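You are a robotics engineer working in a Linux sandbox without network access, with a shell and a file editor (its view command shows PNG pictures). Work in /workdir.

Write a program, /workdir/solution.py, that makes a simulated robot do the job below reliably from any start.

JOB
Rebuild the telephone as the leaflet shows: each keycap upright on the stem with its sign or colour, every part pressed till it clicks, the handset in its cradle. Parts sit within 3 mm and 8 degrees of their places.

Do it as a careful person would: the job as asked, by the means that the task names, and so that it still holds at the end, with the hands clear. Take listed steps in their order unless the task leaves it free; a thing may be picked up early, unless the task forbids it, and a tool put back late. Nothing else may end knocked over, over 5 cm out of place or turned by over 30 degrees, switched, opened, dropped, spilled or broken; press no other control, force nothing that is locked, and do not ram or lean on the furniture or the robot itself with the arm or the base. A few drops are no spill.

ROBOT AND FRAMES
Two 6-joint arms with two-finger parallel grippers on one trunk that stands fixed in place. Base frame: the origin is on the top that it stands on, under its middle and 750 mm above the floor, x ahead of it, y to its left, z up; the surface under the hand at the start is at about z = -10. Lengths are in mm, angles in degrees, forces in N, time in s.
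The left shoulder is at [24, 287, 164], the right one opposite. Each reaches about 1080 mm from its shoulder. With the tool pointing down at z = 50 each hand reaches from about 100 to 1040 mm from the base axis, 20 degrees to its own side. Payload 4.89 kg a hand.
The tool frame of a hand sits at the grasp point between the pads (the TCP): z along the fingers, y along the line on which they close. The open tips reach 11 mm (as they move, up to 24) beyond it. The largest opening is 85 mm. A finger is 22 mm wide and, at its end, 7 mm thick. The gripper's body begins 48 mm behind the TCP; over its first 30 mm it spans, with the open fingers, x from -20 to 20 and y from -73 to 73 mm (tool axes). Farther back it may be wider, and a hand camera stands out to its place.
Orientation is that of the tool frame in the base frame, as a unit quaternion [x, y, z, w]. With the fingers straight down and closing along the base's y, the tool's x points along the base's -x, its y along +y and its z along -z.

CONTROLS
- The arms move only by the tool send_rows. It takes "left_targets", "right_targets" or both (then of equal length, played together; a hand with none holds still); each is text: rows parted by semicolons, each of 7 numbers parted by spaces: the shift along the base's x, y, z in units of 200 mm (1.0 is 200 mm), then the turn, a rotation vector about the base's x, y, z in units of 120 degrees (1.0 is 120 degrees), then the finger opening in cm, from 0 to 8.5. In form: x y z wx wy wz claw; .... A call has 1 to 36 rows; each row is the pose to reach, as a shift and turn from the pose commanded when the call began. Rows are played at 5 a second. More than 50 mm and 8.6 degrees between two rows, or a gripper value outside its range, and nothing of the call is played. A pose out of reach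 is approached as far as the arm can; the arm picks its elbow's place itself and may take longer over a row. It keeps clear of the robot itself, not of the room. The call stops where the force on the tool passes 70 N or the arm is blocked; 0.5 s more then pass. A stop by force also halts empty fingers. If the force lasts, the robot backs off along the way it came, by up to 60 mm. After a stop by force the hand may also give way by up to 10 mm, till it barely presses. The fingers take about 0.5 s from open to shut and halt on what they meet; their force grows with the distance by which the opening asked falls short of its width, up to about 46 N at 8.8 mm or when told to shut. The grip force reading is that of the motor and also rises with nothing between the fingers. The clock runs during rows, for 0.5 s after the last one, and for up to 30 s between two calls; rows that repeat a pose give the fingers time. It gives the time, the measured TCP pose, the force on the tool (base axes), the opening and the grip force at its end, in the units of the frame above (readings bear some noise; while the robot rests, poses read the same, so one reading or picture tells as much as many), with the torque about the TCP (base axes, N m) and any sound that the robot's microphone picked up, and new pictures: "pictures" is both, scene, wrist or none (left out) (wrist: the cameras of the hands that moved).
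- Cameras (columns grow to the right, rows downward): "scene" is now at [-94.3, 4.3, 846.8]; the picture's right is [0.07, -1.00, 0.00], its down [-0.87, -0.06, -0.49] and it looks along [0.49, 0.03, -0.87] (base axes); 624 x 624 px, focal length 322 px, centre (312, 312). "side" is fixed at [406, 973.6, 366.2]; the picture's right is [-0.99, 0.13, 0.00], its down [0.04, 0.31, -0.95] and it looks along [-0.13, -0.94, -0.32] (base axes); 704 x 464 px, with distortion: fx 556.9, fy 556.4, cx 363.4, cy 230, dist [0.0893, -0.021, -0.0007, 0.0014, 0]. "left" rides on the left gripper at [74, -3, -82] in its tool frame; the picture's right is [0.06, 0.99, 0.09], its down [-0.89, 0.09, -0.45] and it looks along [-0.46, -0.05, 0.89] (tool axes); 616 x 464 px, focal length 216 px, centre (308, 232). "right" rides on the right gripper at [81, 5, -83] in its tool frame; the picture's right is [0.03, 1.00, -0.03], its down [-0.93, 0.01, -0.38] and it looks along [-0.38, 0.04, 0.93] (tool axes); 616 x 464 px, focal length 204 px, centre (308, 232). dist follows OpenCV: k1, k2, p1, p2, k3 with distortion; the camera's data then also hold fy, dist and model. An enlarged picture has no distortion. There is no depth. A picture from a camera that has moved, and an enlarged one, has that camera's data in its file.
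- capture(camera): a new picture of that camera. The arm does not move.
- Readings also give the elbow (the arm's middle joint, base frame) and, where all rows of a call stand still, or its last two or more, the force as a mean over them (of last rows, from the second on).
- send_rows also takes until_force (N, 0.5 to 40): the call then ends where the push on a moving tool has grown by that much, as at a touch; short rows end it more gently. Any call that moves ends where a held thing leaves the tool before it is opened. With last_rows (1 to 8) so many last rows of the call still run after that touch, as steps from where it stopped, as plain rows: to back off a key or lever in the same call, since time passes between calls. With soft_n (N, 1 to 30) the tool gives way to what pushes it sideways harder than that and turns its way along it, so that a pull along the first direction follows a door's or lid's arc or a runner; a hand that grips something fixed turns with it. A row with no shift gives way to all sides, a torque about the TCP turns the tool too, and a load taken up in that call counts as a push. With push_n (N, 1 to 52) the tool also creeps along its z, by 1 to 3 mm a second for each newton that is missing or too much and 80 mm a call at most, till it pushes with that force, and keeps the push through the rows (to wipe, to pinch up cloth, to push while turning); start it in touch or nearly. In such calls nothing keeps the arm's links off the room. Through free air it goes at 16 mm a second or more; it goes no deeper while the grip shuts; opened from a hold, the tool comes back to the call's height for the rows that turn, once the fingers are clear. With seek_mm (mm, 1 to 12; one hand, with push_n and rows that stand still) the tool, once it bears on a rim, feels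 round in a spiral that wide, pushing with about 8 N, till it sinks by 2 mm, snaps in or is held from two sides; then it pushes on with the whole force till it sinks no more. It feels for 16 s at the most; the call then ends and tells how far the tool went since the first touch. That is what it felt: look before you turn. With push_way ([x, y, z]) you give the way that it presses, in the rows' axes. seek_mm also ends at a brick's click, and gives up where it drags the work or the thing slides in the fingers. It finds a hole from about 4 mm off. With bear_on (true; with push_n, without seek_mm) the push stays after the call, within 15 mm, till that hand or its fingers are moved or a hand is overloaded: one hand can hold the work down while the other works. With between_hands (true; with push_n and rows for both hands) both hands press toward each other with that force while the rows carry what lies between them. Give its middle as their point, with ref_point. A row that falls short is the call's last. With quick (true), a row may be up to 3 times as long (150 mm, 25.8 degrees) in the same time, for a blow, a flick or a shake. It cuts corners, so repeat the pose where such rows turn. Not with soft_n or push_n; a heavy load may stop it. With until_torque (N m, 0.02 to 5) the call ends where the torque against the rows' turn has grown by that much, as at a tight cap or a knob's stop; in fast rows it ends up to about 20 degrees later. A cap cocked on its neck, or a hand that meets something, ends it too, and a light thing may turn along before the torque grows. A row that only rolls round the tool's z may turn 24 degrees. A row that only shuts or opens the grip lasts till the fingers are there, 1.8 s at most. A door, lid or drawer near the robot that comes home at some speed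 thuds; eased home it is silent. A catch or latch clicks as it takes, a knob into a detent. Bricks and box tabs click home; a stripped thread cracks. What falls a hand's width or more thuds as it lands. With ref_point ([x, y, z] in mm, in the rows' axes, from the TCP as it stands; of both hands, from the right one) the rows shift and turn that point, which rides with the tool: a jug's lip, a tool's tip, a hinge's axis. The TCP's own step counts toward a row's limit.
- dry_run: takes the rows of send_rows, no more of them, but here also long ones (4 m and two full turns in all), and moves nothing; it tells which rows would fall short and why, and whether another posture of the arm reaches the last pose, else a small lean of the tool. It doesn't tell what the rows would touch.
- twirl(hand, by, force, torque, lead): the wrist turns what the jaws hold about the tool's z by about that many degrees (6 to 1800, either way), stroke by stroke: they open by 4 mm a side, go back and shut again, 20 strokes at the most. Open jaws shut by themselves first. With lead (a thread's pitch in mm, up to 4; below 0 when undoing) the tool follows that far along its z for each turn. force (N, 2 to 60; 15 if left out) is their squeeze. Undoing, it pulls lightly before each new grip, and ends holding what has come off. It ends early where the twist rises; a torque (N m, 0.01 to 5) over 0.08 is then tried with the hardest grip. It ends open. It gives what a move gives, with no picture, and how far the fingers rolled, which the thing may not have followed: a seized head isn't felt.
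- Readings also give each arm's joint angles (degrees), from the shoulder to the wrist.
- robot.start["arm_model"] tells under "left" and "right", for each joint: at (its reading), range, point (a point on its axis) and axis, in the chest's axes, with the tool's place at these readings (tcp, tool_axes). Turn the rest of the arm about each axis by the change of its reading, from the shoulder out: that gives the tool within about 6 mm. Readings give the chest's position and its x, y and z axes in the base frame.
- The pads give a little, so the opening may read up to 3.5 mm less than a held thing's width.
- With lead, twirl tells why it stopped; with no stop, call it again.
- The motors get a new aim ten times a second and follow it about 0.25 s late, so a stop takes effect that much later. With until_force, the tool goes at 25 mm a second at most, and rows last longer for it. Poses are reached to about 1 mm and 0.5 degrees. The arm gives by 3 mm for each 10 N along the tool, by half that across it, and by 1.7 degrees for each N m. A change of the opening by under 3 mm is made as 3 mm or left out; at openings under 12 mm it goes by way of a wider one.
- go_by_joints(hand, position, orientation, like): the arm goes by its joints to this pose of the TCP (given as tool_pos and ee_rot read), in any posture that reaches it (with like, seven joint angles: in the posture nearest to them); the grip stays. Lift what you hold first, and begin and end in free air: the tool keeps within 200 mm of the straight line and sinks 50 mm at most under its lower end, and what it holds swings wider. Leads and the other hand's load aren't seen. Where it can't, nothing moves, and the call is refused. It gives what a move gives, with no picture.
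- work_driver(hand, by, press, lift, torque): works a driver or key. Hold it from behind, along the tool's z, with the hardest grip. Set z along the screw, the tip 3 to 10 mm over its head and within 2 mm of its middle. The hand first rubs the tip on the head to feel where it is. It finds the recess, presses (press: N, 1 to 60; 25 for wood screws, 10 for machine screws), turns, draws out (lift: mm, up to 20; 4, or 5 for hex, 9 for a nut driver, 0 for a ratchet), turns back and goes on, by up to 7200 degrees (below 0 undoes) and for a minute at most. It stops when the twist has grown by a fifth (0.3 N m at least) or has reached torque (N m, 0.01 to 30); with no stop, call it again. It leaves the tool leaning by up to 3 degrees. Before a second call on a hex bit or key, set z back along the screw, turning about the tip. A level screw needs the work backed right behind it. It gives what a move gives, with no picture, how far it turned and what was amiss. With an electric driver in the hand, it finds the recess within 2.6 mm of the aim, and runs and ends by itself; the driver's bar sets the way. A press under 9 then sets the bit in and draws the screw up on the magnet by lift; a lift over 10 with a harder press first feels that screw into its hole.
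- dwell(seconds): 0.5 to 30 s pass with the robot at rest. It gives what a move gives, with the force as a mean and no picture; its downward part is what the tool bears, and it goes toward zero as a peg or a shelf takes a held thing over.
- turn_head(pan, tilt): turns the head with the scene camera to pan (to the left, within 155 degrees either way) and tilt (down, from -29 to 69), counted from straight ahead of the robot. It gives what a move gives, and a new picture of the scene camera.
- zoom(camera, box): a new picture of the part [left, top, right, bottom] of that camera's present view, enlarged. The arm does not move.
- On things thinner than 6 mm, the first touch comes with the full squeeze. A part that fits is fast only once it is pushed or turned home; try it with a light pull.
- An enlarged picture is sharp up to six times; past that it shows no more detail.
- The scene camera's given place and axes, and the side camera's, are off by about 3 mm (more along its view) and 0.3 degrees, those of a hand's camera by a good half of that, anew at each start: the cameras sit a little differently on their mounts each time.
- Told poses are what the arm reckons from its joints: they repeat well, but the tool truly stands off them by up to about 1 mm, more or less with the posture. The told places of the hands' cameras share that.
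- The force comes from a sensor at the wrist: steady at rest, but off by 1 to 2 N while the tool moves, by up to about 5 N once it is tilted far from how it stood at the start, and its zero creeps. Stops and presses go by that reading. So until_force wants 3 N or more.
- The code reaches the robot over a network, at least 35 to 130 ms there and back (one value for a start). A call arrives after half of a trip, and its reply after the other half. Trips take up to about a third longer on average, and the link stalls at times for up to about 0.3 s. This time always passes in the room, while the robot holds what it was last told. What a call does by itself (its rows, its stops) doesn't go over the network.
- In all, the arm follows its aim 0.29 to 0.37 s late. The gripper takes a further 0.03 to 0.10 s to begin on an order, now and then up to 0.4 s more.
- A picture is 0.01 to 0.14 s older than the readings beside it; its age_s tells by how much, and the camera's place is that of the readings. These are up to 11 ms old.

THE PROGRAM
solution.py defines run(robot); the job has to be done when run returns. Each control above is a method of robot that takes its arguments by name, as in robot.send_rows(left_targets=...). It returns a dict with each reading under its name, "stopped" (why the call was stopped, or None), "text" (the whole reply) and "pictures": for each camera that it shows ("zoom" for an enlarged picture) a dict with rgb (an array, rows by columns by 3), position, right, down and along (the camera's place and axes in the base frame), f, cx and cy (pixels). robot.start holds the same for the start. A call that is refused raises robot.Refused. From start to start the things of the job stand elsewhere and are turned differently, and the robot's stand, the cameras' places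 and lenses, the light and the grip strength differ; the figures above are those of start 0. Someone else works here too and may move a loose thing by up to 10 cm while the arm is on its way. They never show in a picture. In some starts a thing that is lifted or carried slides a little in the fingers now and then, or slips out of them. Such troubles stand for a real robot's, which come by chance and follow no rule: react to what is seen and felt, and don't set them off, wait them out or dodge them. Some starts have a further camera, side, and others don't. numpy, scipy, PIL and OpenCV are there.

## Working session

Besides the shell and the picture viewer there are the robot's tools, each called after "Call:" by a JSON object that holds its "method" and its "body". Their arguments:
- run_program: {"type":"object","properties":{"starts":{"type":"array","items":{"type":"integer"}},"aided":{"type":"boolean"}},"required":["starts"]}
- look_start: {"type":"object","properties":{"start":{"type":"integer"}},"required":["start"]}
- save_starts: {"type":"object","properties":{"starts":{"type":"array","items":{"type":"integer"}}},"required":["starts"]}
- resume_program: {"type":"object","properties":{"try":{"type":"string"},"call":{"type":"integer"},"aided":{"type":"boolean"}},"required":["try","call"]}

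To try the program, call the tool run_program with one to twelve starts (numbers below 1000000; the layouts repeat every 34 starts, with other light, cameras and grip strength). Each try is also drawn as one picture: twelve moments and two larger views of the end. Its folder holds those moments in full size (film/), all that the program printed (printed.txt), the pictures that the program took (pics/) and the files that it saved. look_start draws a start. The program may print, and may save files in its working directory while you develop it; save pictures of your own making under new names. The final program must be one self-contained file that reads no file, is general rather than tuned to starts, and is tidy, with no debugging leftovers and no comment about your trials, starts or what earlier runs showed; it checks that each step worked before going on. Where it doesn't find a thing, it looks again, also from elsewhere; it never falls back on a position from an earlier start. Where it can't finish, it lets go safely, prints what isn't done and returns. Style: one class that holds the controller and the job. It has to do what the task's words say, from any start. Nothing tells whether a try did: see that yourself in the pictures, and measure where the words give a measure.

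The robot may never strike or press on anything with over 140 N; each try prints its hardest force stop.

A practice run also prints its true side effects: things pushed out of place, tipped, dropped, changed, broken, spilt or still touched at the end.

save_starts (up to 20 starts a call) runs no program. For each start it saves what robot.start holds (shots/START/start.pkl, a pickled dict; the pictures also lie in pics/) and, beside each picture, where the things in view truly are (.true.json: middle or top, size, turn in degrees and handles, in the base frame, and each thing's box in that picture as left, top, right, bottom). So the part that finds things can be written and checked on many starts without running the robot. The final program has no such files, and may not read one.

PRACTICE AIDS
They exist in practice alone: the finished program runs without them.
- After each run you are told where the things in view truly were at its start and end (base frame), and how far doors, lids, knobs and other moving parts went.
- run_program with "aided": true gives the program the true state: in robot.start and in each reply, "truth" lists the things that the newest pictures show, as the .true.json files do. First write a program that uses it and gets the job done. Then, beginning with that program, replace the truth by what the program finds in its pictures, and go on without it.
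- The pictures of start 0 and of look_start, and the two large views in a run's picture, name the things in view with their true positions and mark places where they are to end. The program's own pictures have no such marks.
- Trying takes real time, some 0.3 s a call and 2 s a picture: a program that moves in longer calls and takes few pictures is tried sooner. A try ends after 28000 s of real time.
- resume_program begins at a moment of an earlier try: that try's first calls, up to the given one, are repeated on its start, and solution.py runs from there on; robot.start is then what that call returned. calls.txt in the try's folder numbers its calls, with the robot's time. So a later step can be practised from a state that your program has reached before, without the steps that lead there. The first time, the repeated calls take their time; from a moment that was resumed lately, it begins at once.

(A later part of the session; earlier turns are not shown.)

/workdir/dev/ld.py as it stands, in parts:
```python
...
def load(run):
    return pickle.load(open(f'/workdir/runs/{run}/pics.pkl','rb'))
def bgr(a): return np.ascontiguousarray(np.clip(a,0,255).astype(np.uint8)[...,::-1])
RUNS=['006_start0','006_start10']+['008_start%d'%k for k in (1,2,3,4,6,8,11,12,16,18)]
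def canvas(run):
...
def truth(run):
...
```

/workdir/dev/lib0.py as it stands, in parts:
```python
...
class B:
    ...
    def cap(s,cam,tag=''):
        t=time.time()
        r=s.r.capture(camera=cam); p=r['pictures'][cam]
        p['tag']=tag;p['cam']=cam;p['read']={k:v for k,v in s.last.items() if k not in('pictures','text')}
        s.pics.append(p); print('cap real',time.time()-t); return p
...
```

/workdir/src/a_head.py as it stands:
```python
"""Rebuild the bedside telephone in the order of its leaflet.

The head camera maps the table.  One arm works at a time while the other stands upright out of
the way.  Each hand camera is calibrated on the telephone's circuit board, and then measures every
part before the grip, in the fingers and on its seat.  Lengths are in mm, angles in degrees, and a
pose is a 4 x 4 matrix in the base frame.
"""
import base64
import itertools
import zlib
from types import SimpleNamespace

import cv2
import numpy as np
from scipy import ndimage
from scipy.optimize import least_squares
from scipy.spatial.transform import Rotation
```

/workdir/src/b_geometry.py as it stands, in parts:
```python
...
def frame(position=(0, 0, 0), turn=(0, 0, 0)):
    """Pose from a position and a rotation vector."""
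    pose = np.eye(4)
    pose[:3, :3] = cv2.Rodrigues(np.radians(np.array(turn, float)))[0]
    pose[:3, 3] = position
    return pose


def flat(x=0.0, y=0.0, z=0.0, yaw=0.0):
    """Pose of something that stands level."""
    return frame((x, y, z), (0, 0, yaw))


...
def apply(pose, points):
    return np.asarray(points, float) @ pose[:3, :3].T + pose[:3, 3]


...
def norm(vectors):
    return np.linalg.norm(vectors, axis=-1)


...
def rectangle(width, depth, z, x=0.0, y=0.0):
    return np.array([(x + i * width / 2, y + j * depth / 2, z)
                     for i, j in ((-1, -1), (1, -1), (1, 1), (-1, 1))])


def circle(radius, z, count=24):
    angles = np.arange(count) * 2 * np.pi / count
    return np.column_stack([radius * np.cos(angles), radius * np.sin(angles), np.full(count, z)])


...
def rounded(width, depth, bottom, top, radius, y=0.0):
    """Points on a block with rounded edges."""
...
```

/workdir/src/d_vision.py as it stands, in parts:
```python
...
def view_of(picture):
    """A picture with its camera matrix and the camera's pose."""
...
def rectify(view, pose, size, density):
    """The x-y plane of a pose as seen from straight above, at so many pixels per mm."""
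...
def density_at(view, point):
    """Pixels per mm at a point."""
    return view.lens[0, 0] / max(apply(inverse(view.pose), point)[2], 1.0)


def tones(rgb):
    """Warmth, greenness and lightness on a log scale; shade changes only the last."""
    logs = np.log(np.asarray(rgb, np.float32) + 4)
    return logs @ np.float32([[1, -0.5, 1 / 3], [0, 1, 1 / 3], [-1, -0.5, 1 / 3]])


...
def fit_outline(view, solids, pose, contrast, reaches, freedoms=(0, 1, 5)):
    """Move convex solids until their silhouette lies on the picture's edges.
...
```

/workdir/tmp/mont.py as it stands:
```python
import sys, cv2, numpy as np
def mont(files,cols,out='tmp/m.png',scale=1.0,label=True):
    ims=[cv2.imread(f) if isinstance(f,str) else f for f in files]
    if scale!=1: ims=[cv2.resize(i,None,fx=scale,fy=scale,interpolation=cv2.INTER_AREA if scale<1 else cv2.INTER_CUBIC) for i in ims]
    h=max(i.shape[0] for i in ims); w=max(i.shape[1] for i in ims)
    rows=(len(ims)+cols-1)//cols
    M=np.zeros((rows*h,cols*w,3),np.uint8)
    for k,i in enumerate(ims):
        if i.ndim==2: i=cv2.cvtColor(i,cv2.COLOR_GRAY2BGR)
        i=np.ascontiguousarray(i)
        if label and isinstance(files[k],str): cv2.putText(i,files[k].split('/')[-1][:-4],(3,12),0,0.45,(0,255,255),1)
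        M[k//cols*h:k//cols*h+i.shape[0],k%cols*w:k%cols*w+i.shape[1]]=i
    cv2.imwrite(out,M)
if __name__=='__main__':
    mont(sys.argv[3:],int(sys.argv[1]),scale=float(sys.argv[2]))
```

View /workdir/tmp/m.png

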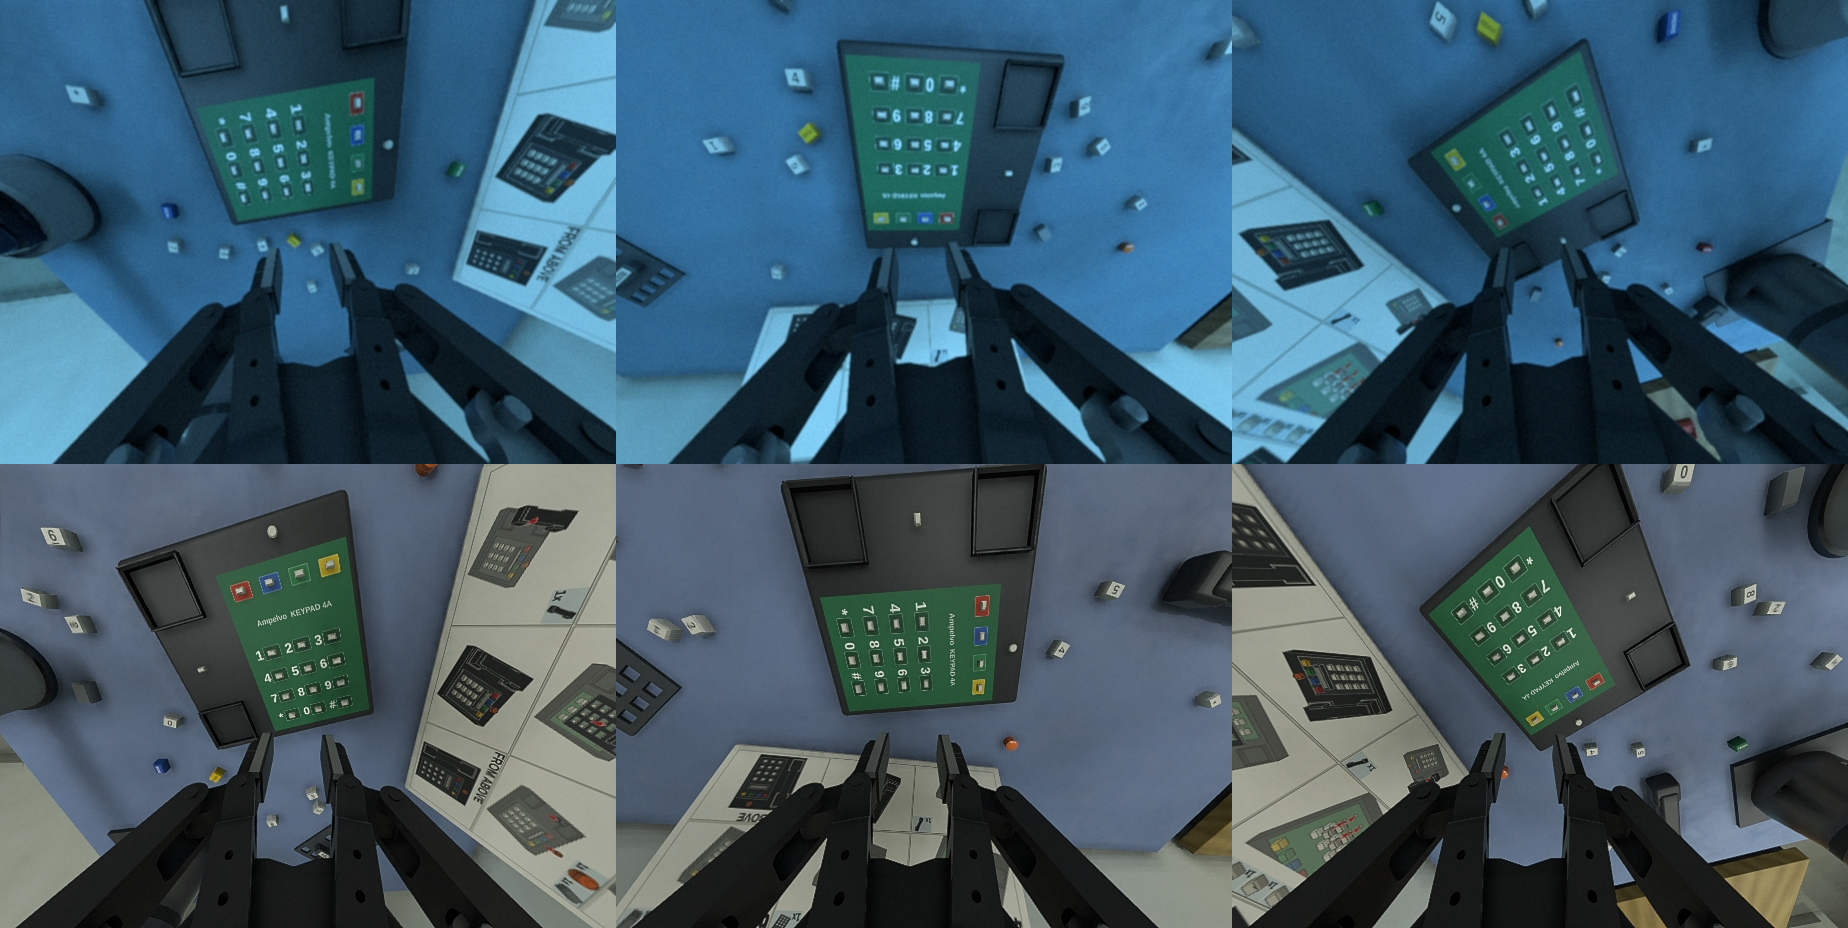

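View /workdir/tmp/m.png

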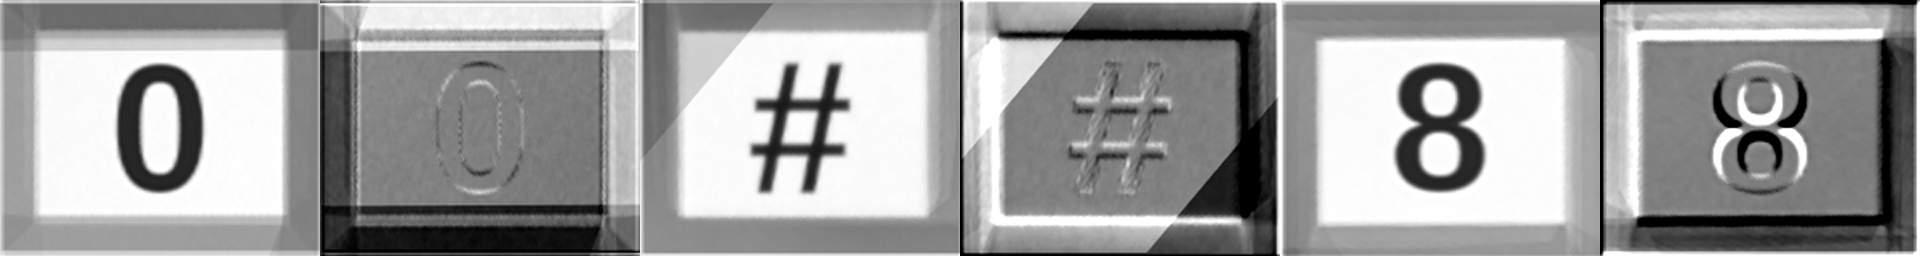

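```bash
cd /workdir && cat > src/c_parts.py <<'EOF'

# ---------------------------------------------------------------------------------- the telephone
# Nominal shapes; the common scale is measured at the start.  The telephone's frame lies on its
# deck at the stem of key 2, with x along a row of keys and y toward the coloured row.  A part's
# frame lies under its middle and is turned like the telephone's when the part is seated.

DECK_HEIGHT = 32
STEM_HEIGHT = 6
BODY = np.vstack([rectangle(210, 215, z, -37, 2) for z in (-DECK_HEIGHT, 0)])
RIMS = [np.vstack([rectangle(56, 56, z, -109, y) for z in (0, 8)]) for y in (-70, 74)]
BOARD = rectangle(120, 171.2, 0, 0, -8.4)
LABEL = rectangle(67, 10.5, 15)
PADS = [(x, 60, 0) for x in (-42, -14, 14, 42)]
WORDS = {"red": "HELP", "blue": "DESK", "green": "MAID", "yellow": "FOOD"}
DIGITS = "123456789*0#"
STEPS = [list(WORDS.values()), list(DIGITS[:6]), list(DIGITS[6:]), ["face plate"],
         ["knob", "hook cap"], ["handset"]]

# Warmth and greenness of each colour, counted from the table's own.
HUES = {"table": (0, 0), "neutral": (0.3, 0), "red": (1.15, -0.4), "blue": (-0.75, 0),
        "green": (0.13, 0.5), "yellow": (1.55, 0.45), "orange": (1.5, 0)}


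def catalogue(scale, pad_colours):
    """Every part by its name.

    grips: (yaw of the hand on the part, width between the fingers, reluctance to use it)
    hold: height of the fingertips on the part;  turns: yaws at which it fits its seat
    """
    parts = {}

    def add(name, colour, solids, seat, grips, hold=4.5, turns=(0,)):
        parts[name] = SimpleNamespace(
            name=name, colour=colour, scale=scale, solids=[scale * solid for solid in solids],
            height=scale * np.vstack(solids)[:, 2].max(), hold=scale * hold,
            seats=[flat(scale * seat[0], scale * seat[1], 0, turn) for turn in turns],
            grips=[(yaw + half, scale * width, reluctance)
                   for yaw, width, reluctance in grips for half in (0, 180)])

    for colour, pad in zip(pad_colours, PADS):
        add(WORDS[colour], colour, [cap(18, 14)], pad, [(0, 14, 0), (90, 18, 20)])
    for index, sign in enumerate(DIGITS):
        add(sign, "neutral", [cap(18, 14)], (32 * (index % 3 - 1), -25.5 * (index // 3)),
            [(90, 18, 0), (0, 14, 20)])
    sheet = np.vstack([BOARD + (0, -30, z) for z in (0, 3)])
    add("face plate", "dark", [sheet, rounded(80, 16, 0, 15, 2)], (0, 30), [(0, 16, 0)], hold=6)
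    add("knob", "orange", [np.vstack([circle(9, 0), circle(9, 12), circle(5, 14)])], (0, 92),
        [(yaw, 18, 0) for yaw in range(0, 180, 30)], turns=range(0, 360, 45))
    add("hook cap", "neutral", [cap(16, 26)], (-109, 2), [(90, 16, 0), (0, 26, 4)], turns=(0, 180))
    add("handset", "dark", [rounded(44, 44, 0, 28, 5, y) for y in (-72, 72)]
        + [rounded(30, 154, 18, 34, 4)], (-109, 2), [(90, 30, 0)], hold=17, turns=(0, 180))
    return parts

EOF
cat > dev/mksigns.py <<'EOF'
# builds src/cz_signs.py from tmp/signs2.pkl (name -> list of 200x160 images at 10 px/mm)
import pickle,numpy as np,cv2,zlib,base64,textwrap,sys
sys.path.insert(0,'/workdir/tmp'); from mont import mont
S=pickle.load(open('/workdir/tmp/signs2.pkl','rb'))
names=['HELP','DESK','MAID','FOOD']+list('123456789*0#')
B=[]
for n in names:
    al=[]
    for im in S[n]:
        g=im.astype(np.float32); g=g.mean(-1) if g.ndim==3 else g
        c=g[28:-28,28:-28]
        bg=np.median(np.r_[c[:10,5:-5].ravel(),c[-4:,5:-5].ravel()])
        fg=np.percentile(c,98.5 if n in('HELP','DESK','MAID') else 1.5)
        al.append((c-bg)/(fg-bg))
    m=cv2.resize(np.mean(al,0),(72,52),interpolation=cv2.INTER_AREA)
    B.append(m>0.5)
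mont([b.astype(np.uint8)*255 for b in B],8,scale=3)
txt=base64.b85encode(zlib.compress(np.packbits(np.array(B)).tobytes(),9)).decode()
lines=''.join('    "%s"\n'%txt[i:i+92] for i in range(0,len(txt),92))
open('/workdir/src/cz_signs.py','w').write('''
# The lettering of the keys, in the order of WORDS and DIGITS, at 5 pixels per mm.
LETTERING = dict(zip([*WORDS.values(), *DIGITS], np.unpackbits(np.frombuffer(zlib.decompress(base64.b85decode(
'''+lines+''')), np.uint8)).reshape(16, 52, 72).astype(np.float32)))

''')
print(len(txt))
EOF
cat > src/e_finding.py <<'EOF'

# ---------------------------------------------------------------------------------- finding things

def table_tone(view, level):
    """The table's tone in this camera: it is the bluest large surface in front of the robot."""
    rgb = rectify(view, flat(300, 0, level), (400, 700), 0.25).reshape(-1, 3)
    seen = tones(rgb[rgb.max(axis=1) > 40])
    return np.median(seen[abs(seen[:, 0] - np.percentile(seen[:, 0], 25)) < 0.06], axis=0)


def chart_of(view, table, centre, size):
    """A level map at 1 pixel per mm, with a mask for each colour."""
    rgb = rectify(view, flat(*centre), size, 1)
    seen = rectify(SimpleNamespace(**{**vars(view), "rgb": np.ones(view.rgb.shape[:2])}),
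                   flat(*centre), size, 1) > 0.99
    tone = tones(cv2.GaussianBlur(rgb, (0, 0), 1))
    coarse, ground = tone[4::8, 4::8], table
    for _ in range(4):
        bare = np.float32((abs(coarse - ground) < (0.11, 0.06, 0.6)).all(axis=2))[..., None]
        ground = ((cv2.GaussianBlur(coarse * bare, (0, 0), 5) + 1e-4 * table)
                  / (cv2.GaussianBlur(bare, (0, 0), 5)[..., None] + 1e-4))
    tone = tone - cv2.resize(ground, size)
    nearest = np.argmin([norm(tone[..., :2] - np.float32(hue)) for hue in HUES.values()], axis=0)
    masks = {colour: seen & (nearest == index) for index, colour in enumerate(HUES)}
    masks["dark"] = masks["neutral"] & (tone[..., 2] < -0.3)
    masks["neutral"] &= ~masks["dark"]
    origin = np.array(centre) + ((1 - size[0]) / 2, (size[1] - 1) / 2, 0)
    return SimpleNamespace(masks=masks, origin=origin, eye=view.pose[:3, 3])


def chart_points(chart, pixels, rise=0.0):
    """Base-frame points of map pixels that show something this far above the map's level."""
    points = chart.origin + np.reshape(pixels, (-1, 2)) @ np.array([[1, 0, 0], [0, -1, 0]])
    return points + (chart.eye - points) * rise / (chart.eye[2] - chart.origin[2])


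def patches(chart, colour, rise, areas, thinnest=5):
    """Patches of one colour, largest first, each with the pose and sides of the rectangle round it.

    The pose's x lies along the longer side.
    """
    disc = cv2.getStructuringElement(cv2.MORPH_ELLIPSE, (thinnest, thinnest))
    mask = cv2.morphologyEx(np.uint8(ndimage.binary_fill_holes(chart.masks[colour])),
                            cv2.MORPH_OPEN, disc)
    found = []
    for contour in cv2.findContours(mask, cv2.RETR_EXTERNAL, cv2.CHAIN_APPROX_SIMPLE)[0]:
        border = np.float32(chart_points(chart, contour, rise)[:, :2])
        centre, sides, yaw = cv2.minAreaRect(border)
        if areas[0] < cv2.contourArea(border) < areas[1]:
            pose = flat(*centre, chart.origin[2] + rise, yaw + 90 * (sides[1] > sides[0]))
            found.append(SimpleNamespace(pose=pose, sides=sorted(sides)[::-1], border=border))
    return sorted(found, key=lambda patch: -cv2.contourArea(patch.border))


def pad_colours(view, table, phone, scale):
    """The colour round each stem of the coloured row."""
    colours = []
    for pad in PADS:
        patch = rectify(view, phone @ frame(scale * np.array(pad)), (14 * scale, 10 * scale), 3)
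        hues = (tones(patch) - table).reshape(-1, 1, 3)[..., :2]
        votes = np.bincount(norm(hues - list(HUES.values())).argmin(axis=1), minlength=len(HUES))
        colours.append(max(WORDS, key=lambda colour: votes[list(HUES).index(colour)]))
    return colours


def match_sign(view, keys, pose, reach, yaws, density):
    """For each key, the best correlation of its lettering near a pose, and the key's pose there."""
    scale, height = keys[0].scale, keys[0].height
    blur = np.hypot(1.0 / density_at(view, pose[:3, 3]), 0.3 / density)
    stamps = [cv2.resize(cv2.GaussianBlur(LETTERING[key.name], (0, 0), 5 * blur), None,
                         fx=density / 5, fy=density / 5, interpolation=cv2.INTER_AREA)
              * (-1 if key.colour in ("neutral", "yellow") else 1) for key in keys]
    margin = int(reach * density)
    size = (np.array(stamps[0].shape[::-1]) + 2 * margin) * scale / density
    best = [(-1.0, pose)] * len(keys)
    for yaw in yaws:
        grey = rectify(view, pose @ flat(0, 0, height, yaw), size, density / scale).mean(axis=2)
        for index, stamp in enumerate(stamps):
            scores = cv2.matchTemplate(np.float32(grey), stamp, cv2.TM_CCOEFF_NORMED)
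            score, place = summit(scores)
            if score > best[index][0]:
                down, right = (place - margin) * scale / density
                best[index] = score, pose @ flat(yaw=yaw) @ flat(right, -down)
    return best


def summit(scores):
    """Height and place of a table's maximum, between its entries."""
    row, column = np.add(np.unravel_index(scores[1:-1, 1:-1].argmax(), np.subtract(scores.shape, 2)), 1)
    lines = np.array([scores[row - 1:row + 2, column], scores[row, column - 1:column + 2]])
    slope = (lines[:, 2] - lines[:, 0]) / 2
    offset = np.clip(slope / np.maximum(lines @ (-1, 2, -1), 1e-6), -0.5, 0.5)
    return scores[row, column] + slope @ offset / 2, offset + (row, column)


def read_key(view, keys, pose, reach):
    """Which of these keys stands upright near a pose: its name, its pose and the certainty."""
    rough = zip(match_sign(view, keys, pose, reach, range(0, 360, 10), 2.5), keys)
    readings = []
    for (_, place), key in sorted(rough, key=lambda entry: -entry[0][0])[:3]:
        (_, place), = match_sign(view, [key], place, 1.2, np.r_[-6:7:2, 174:187:2], 5)
        (score, place), = match_sign(view, [key], place, 0.6, np.arange(-1.5, 1.6, 0.5), 5)
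        readings.append((key.name, place, score))
    return max(readings, key=lambda reading: reading[2])


def fit_label(view, pose, scale, reaches):
    """The face plate's pose from the white label on its bar."""
    return fit_outline(view, [scale * LABEL], pose, LIGHTER, reaches)


def fit_part(view, part, pose, reach):
    """Pose of an unlettered part that lies within reach of a guess, and the certainty."""
    reaches = [step for step in (12, 12, 6, 6, 3) if step <= reach] + [1.5, 0.8]
    pose, share = fit_outline(view, part.solids, pose, WARMER, reaches)
    if part.name == "face plate":
        pose, label_share = fit_label(view, pose, part.scale, (1.5, 0.8))
        share = min(1.5 * share, label_share)
    return pose, share


def examine(view, parts, colour, pose):
    """Name, pose and certainty of the small part of this colour near a pose."""
    keys = [part for part in parts.values() if part.colour == colour and part.name in LETTERING]
    reading = read_key(view, keys, pose, 8) if keys else (None, pose, 0.0)
    if reading[2] > SURE or colour not in ("neutral", "orange"):
        return reading
    part = parts["knob" if colour == "orange" else "hook cap"]
    fits = [fit_part(view, part, pose @ flat(yaw=yaw), 6) for yaw in (90, 60, 120)]
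    return (part.name, *max(fits, key=lambda fit: fit[1]))


def match_shape(chart, part):
    """Rough pose of a large dark part: where its outline is dark within and bare table without."""
    dark, bare = (cv2.resize(np.float32(chart.masks[colour]), None, fx=0.25, fy=0.25,
                             interpolation=cv2.INTER_AREA) for colour in ("dark", "table"))
    best, place = -1.0, None
    for yaw in range(0, 180, 6):
        shape = np.zeros((61, 61), np.float32)
        for solid in part.solids:
            corners = apply(flat(yaw=yaw), solid)[:, :2] * (4, -4) + 480
            cv2.fillConvexPoly(shape, cv2.convexHull(np.int32(corners)), 1, shift=4)
        ring = cv2.dilate(shape, np.ones((9, 9))) - cv2.dilate(shape, np.ones((5, 5)))
        within, without = (cv2.filter2D(mask, -1, kernel / kernel.sum(), borderType=cv2.BORDER_CONSTANT)
                           for mask, kernel in ((dark, shape), (bare, ring)))
        score, (row, column) = summit(within ** 4 * without)
        if score > best:
            x, y, _ = chart_points(chart, (4 * column + 1.5, 4 * row + 1.5), 0.6 * part.height)[0]
            best, place = score, flat(x, y, chart.origin[2], yaw)
    return place

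EOF
cat >> src/a_head.py <<'EOF'
WARMER, GREENER, LIGHTER = np.eye(3)
SURE = 0.85

EOF
cat > tmp/a.py <<'EOF'
exec(open('/workdir/dev/ld.py').read())
S=pickle.load(open('tmp/signs.pkl','rb'))
N=dict(zip('one two three four five six seven eight nine star zero hash help reception housekeeping'.split(),list(DIGITS)+['HELP','DESK','MAID']))
S2={N[k]:v for k,v in S.items()}
out=[]
for run in RUNS:
    T=truth(run); s=T['telephone']['size'][1]/215; z=T['telephone']['foot_top_z'][0]
    v=view_of(pickle.load(open(f'tmp/pan_{run}.pkl','rb')))
    tt=table_tone(v,z); ch=chart_of(v,tt,(350,0,z),(1000,1700))
    V=view_of(canvas(run))
    for p in patches(ch,'yellow',7,(200,900))[:1]:
        pose=flat(0,0,-7)@p.pose
        pose,sh=max((fit_outline(V,[cap(18,14)*s],pose@flat(yaw=y),WARMER,(6,3,1.5,.8)) for y in (0,45,90,135)),key=lambda f:f[1])
        out.append(rectify(V,pose@flat(0,0,13*s),(20*s,16*s),10/s))
pickle.dump((S2,out),open('tmp/food.pkl','wb'))
mont([bgr(o) for o in out],6)
EOF
python tmp/a.py
```

```text
(no output)
```

View /workdir/tmp/m.png

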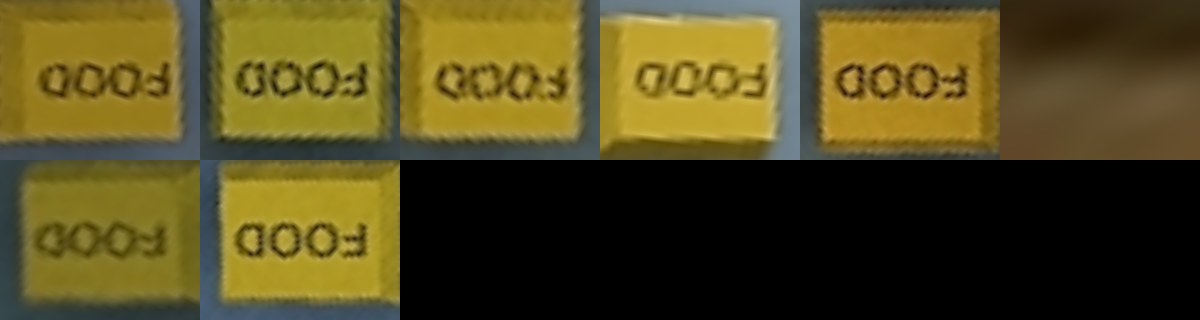

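```bash
cd /workdir && cat > tmp/a.py <<'EOF'
exec(open('/workdir/dev/ld.py').read())
S2,out=pickle.load(open('tmp/food.pkl','rb'))
F=[]
for k in (1,4,7):
    g=out[k][::-1,::-1].mean(-1); c=g[55:105,28:-28]; ink=(np.median(c)-c)>0.35*(np.median(c)-c.min())
    ys,xs=np.nonzero(ink); F.append(ndimage.shift(g,(24.5-(ys.min()+ys.max())/2,71.5-(xs.min()+xs.max())/2)))
S2['FOOD']=F; pickle.dump(S2,open('tmp/signs2.pkl','wb'))
COL=dict(table=(90,110,140),neutral=(255,255,255),red=(255,0,0),blue=(0,0,255),green=(0,200,0),yellow=(255,255,0),orange=(255,128,0),dark=(40,40,40))
out=[]
for run in RUNS:
    T=truth(run); z=-5
    v=view_of(pickle.load(open(f'tmp/pan_{run}.pkl','rb')))
    t=time.time(); tt=table_tone(v,z); ch=chart_of(v,tt,(350,0,z),(1000,1696)); print(run,tt,time.time()-t)
    im=sum(ch.masks[c][...,None]*np.array(COL[c]) for c in COL)
    out.append(np.ascontiguousarray(np.rot90(bgr(im))))
mont(out,3,scale=0.38)
EOF
python tmp/a.py; cp tmp/m.png tmp/m2.png; python dev/mksigns.py
```

```text
006_start0 [-0.27078247  0.00706816  4.727593  ] 0.4355947971343994
006_start10 [-0.2564013   0.07906747  4.561713  ] 0.3455979824066162
008_start1 [-0.20127153  0.05829716  4.624867  ] 0.3241245746612549
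008_start2 [-0.23413801  0.03682423  4.916016  ] 0.31784558296203613
008_start3 [-0.29136992  0.02680898  4.491081  ] 0.36842846870422363
008_start4 [-0.16267729  0.06768119  4.576569  ] 0.3206624984741211
008_start6 [-0.29111147  0.03944969  4.873852  ] 0.3225560188293457
008_start8 [-0.24028039 -0.08541763  4.544052  ] 0.33286380767822266
008_start11 [-0.21010494  0.11275578  4.6854854 ] 0.2989494800567627
008_start12 [-0.31556726  0.09695232  4.453861  ] 0.35532402992248535
008_start16 [-0.27199078  0.06247306  4.6358814 ] 0.3290281295776367
008_start18 [-0.47769117  0.03519368  4.663186  ] 0.32031798362731934
1483
```

View /workdir/tmp/m2.png

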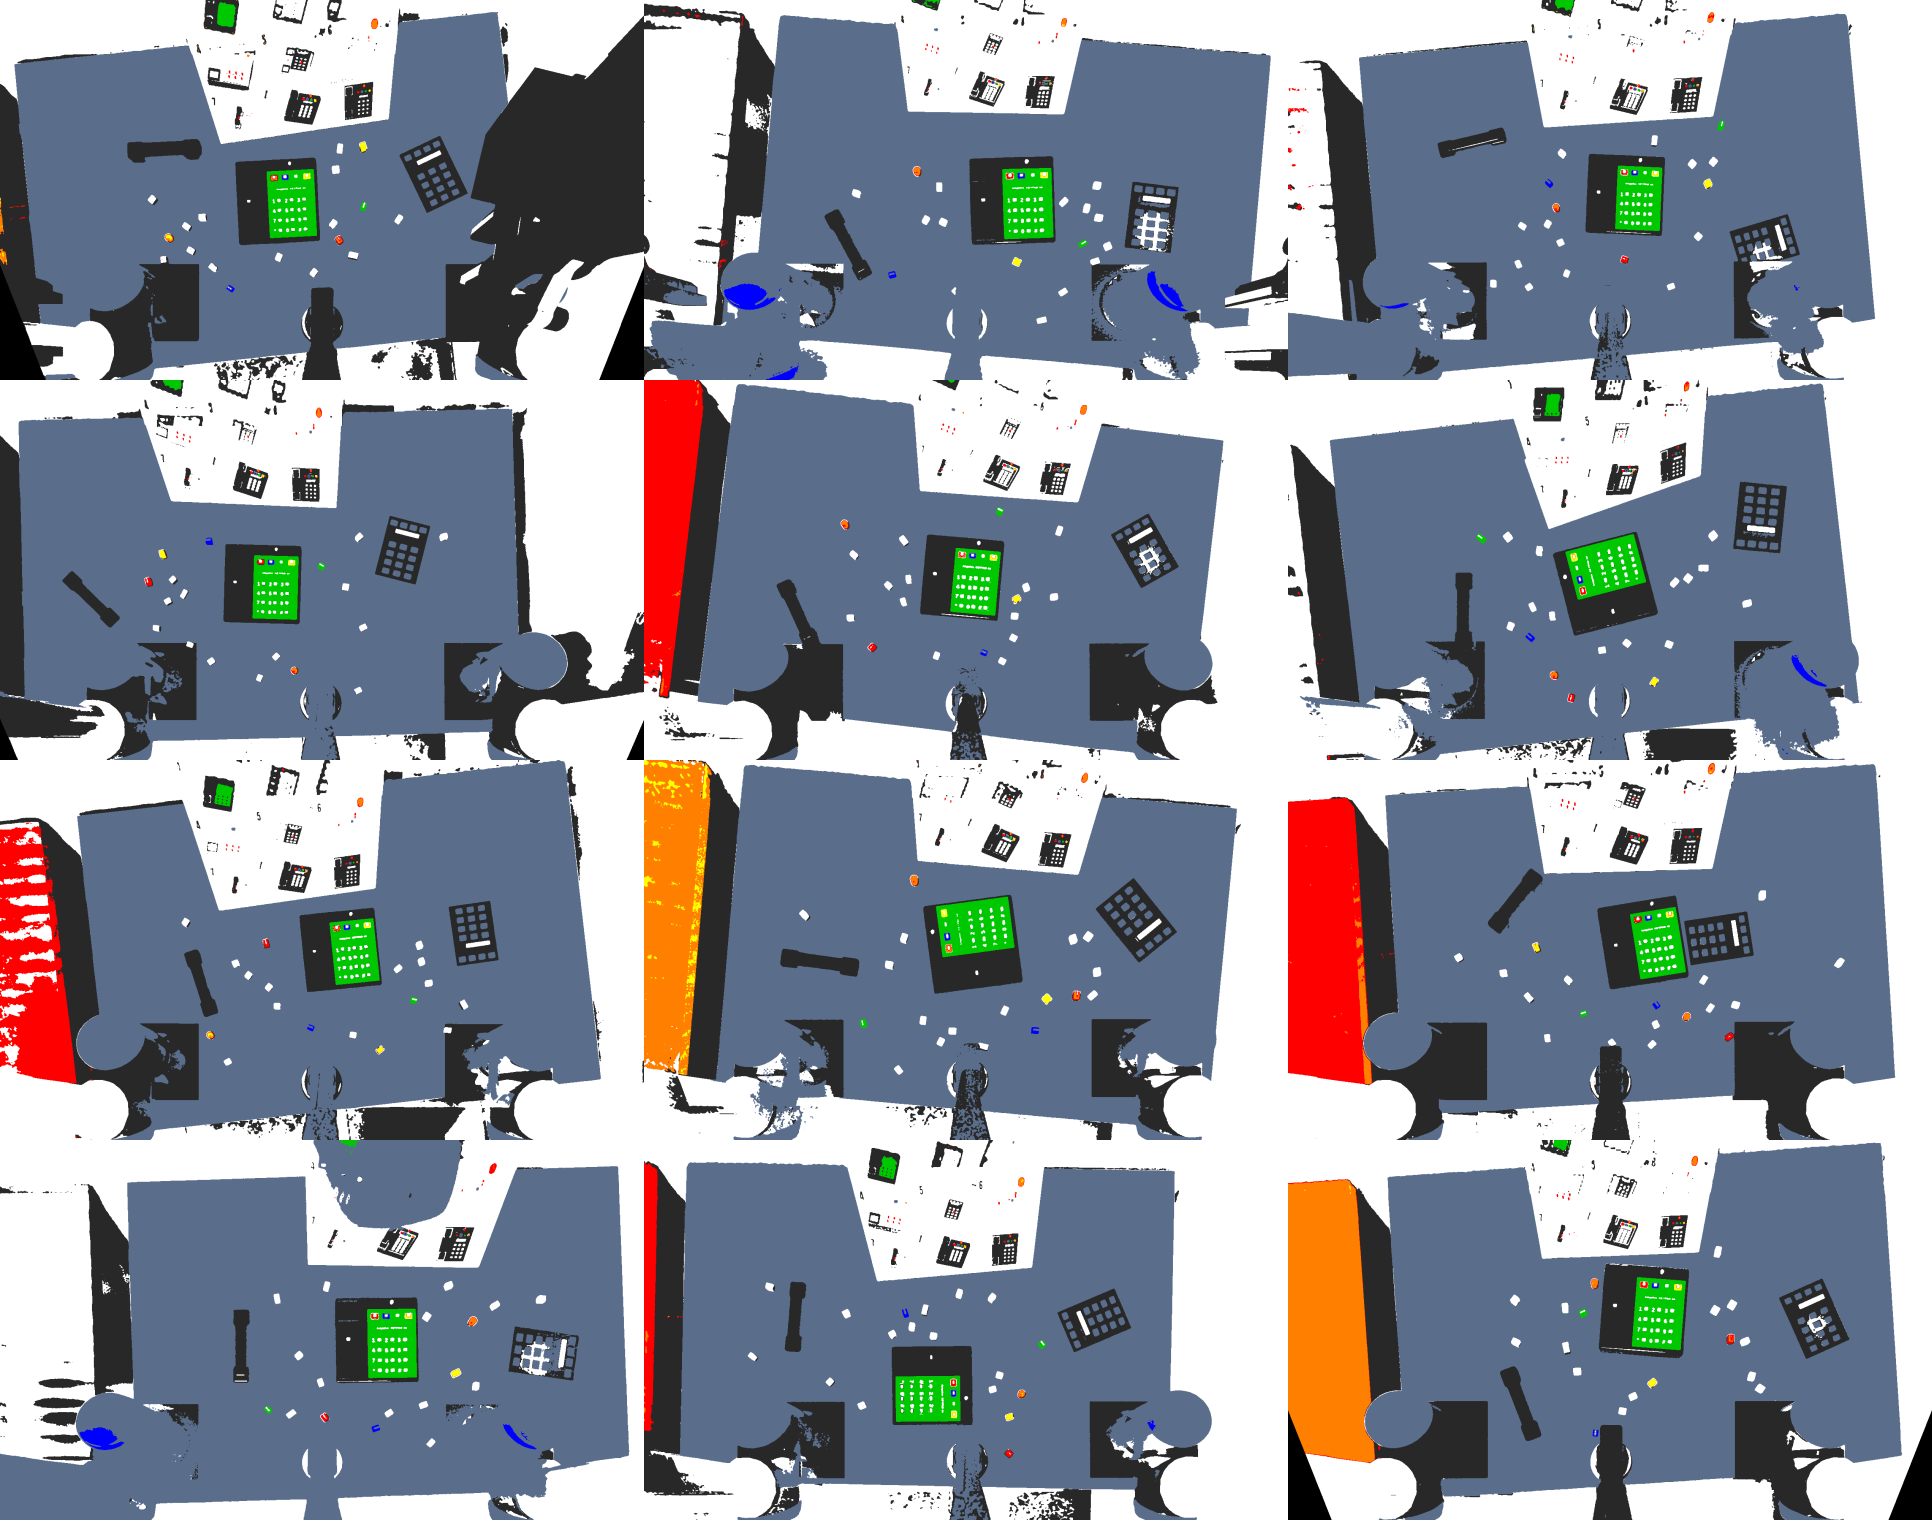

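```bash
cd /workdir && python - <<'EOF'
s=open('src/e_finding.py').read()
a=s.index('def chart_of'); b=s.index('def chart_points')
s=s[:a]+'''def chart_of(view, table, centre, size):
    """A level map at 1 pixel per mm, with a mask for each family of colours."""
    rgb = rectify(view, flat(*centre), size, 1)
    seen = cv2.erode(np.uint8(rgb.any(axis=2)), np.ones((5, 5))) > 0
    tone = tones(cv2.GaussianBlur(rgb, (0, 0), 1)) - np.float32(table)
    coarse, ground = tone[4::8, 4::8], 0
    for dimmest in (0.9, 0.5, 0.35):
        bare = (norm(coarse[..., :2]) < 0.12) & (abs(coarse - ground)[..., 2] < dimmest)
        bare = cv2.erode(np.float32(bare), np.ones((3, 3)))
        ground = (cv2.GaussianBlur(coarse * bare[..., None], (0, 0), 7)
                  / (cv2.GaussianBlur(bare, (0, 0), 7)[..., None] + 1e-4))
    warmth, greenness, lightness = np.moveaxis(tone - cv2.resize(ground, size), 2, 0)
    rules = {"warm": warmth > 0.75, "green": greenness > 0.24, "blue": warmth < -0.33,
             "table": (np.hypot(warmth, greenness) < 0.11) & (lightness > -0.55),
             "other": warmth < 0, "dark": lightness < -0.3, "neutral": seen}
    family = np.argmax(list(rules.values()), axis=0)
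    masks = {name: seen & (family == index) for index, name in enumerate(rules)}
    origin = np.array(centre) + ((1 - size[0]) / 2, (size[1] - 1) / 2, 0)
    return SimpleNamespace(masks=masks, origin=origin, eye=view.pose[:3, 3])


'''+s[b:]
open('src/e_finding.py','w').write(s)
EOF
cat >> dev/ld.py <<'EOF'
COL=dict(table=(90,110,140),neutral=(255,255,255),warm=(255,100,0),blue=(0,0,255),green=(0,200,0),dark=(40,40,40),other=(0,160,160))
def paint(ch): return np.ascontiguousarray(np.rot90(bgr(sum(ch.masks[c][...,None]*np.array(COL[c]) for c in COL))))
EOF
cat > tmp/a.py <<'EOF'
exec(open('/workdir/dev/ld.py').read())
out=[];o2=[]
for run in RUNS[1:]:
    z=-5
    v=view_of(pickle.load(open(f'tmp/pan_{run}.pkl','rb')))
    tt=table_tone(v,z); ch=chart_of(v,tt,(350,0,z),(1000,1696))
    if run.split('start')[1] in ('10','1','4','8','12','18'): out.append(paint(ch))
    W=[p for p in load(run) if p['tag']=='wide']
    if W:
        v=view_of(W[2]); tt=table_tone(view_of(W[1]),z); o2.append(paint(chart_of(v,tt,(*v.pose[:2,3],z),(720,720))))
mont(out,3,'tmp/x1.png',scale=0.38); mont(o2,5,'tmp/x2.png',scale=0.53); mont(['tmp/x1.png','tmp/x2.png'],1)
EOF
python tmp/a.py
```

```text
(no output)
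```

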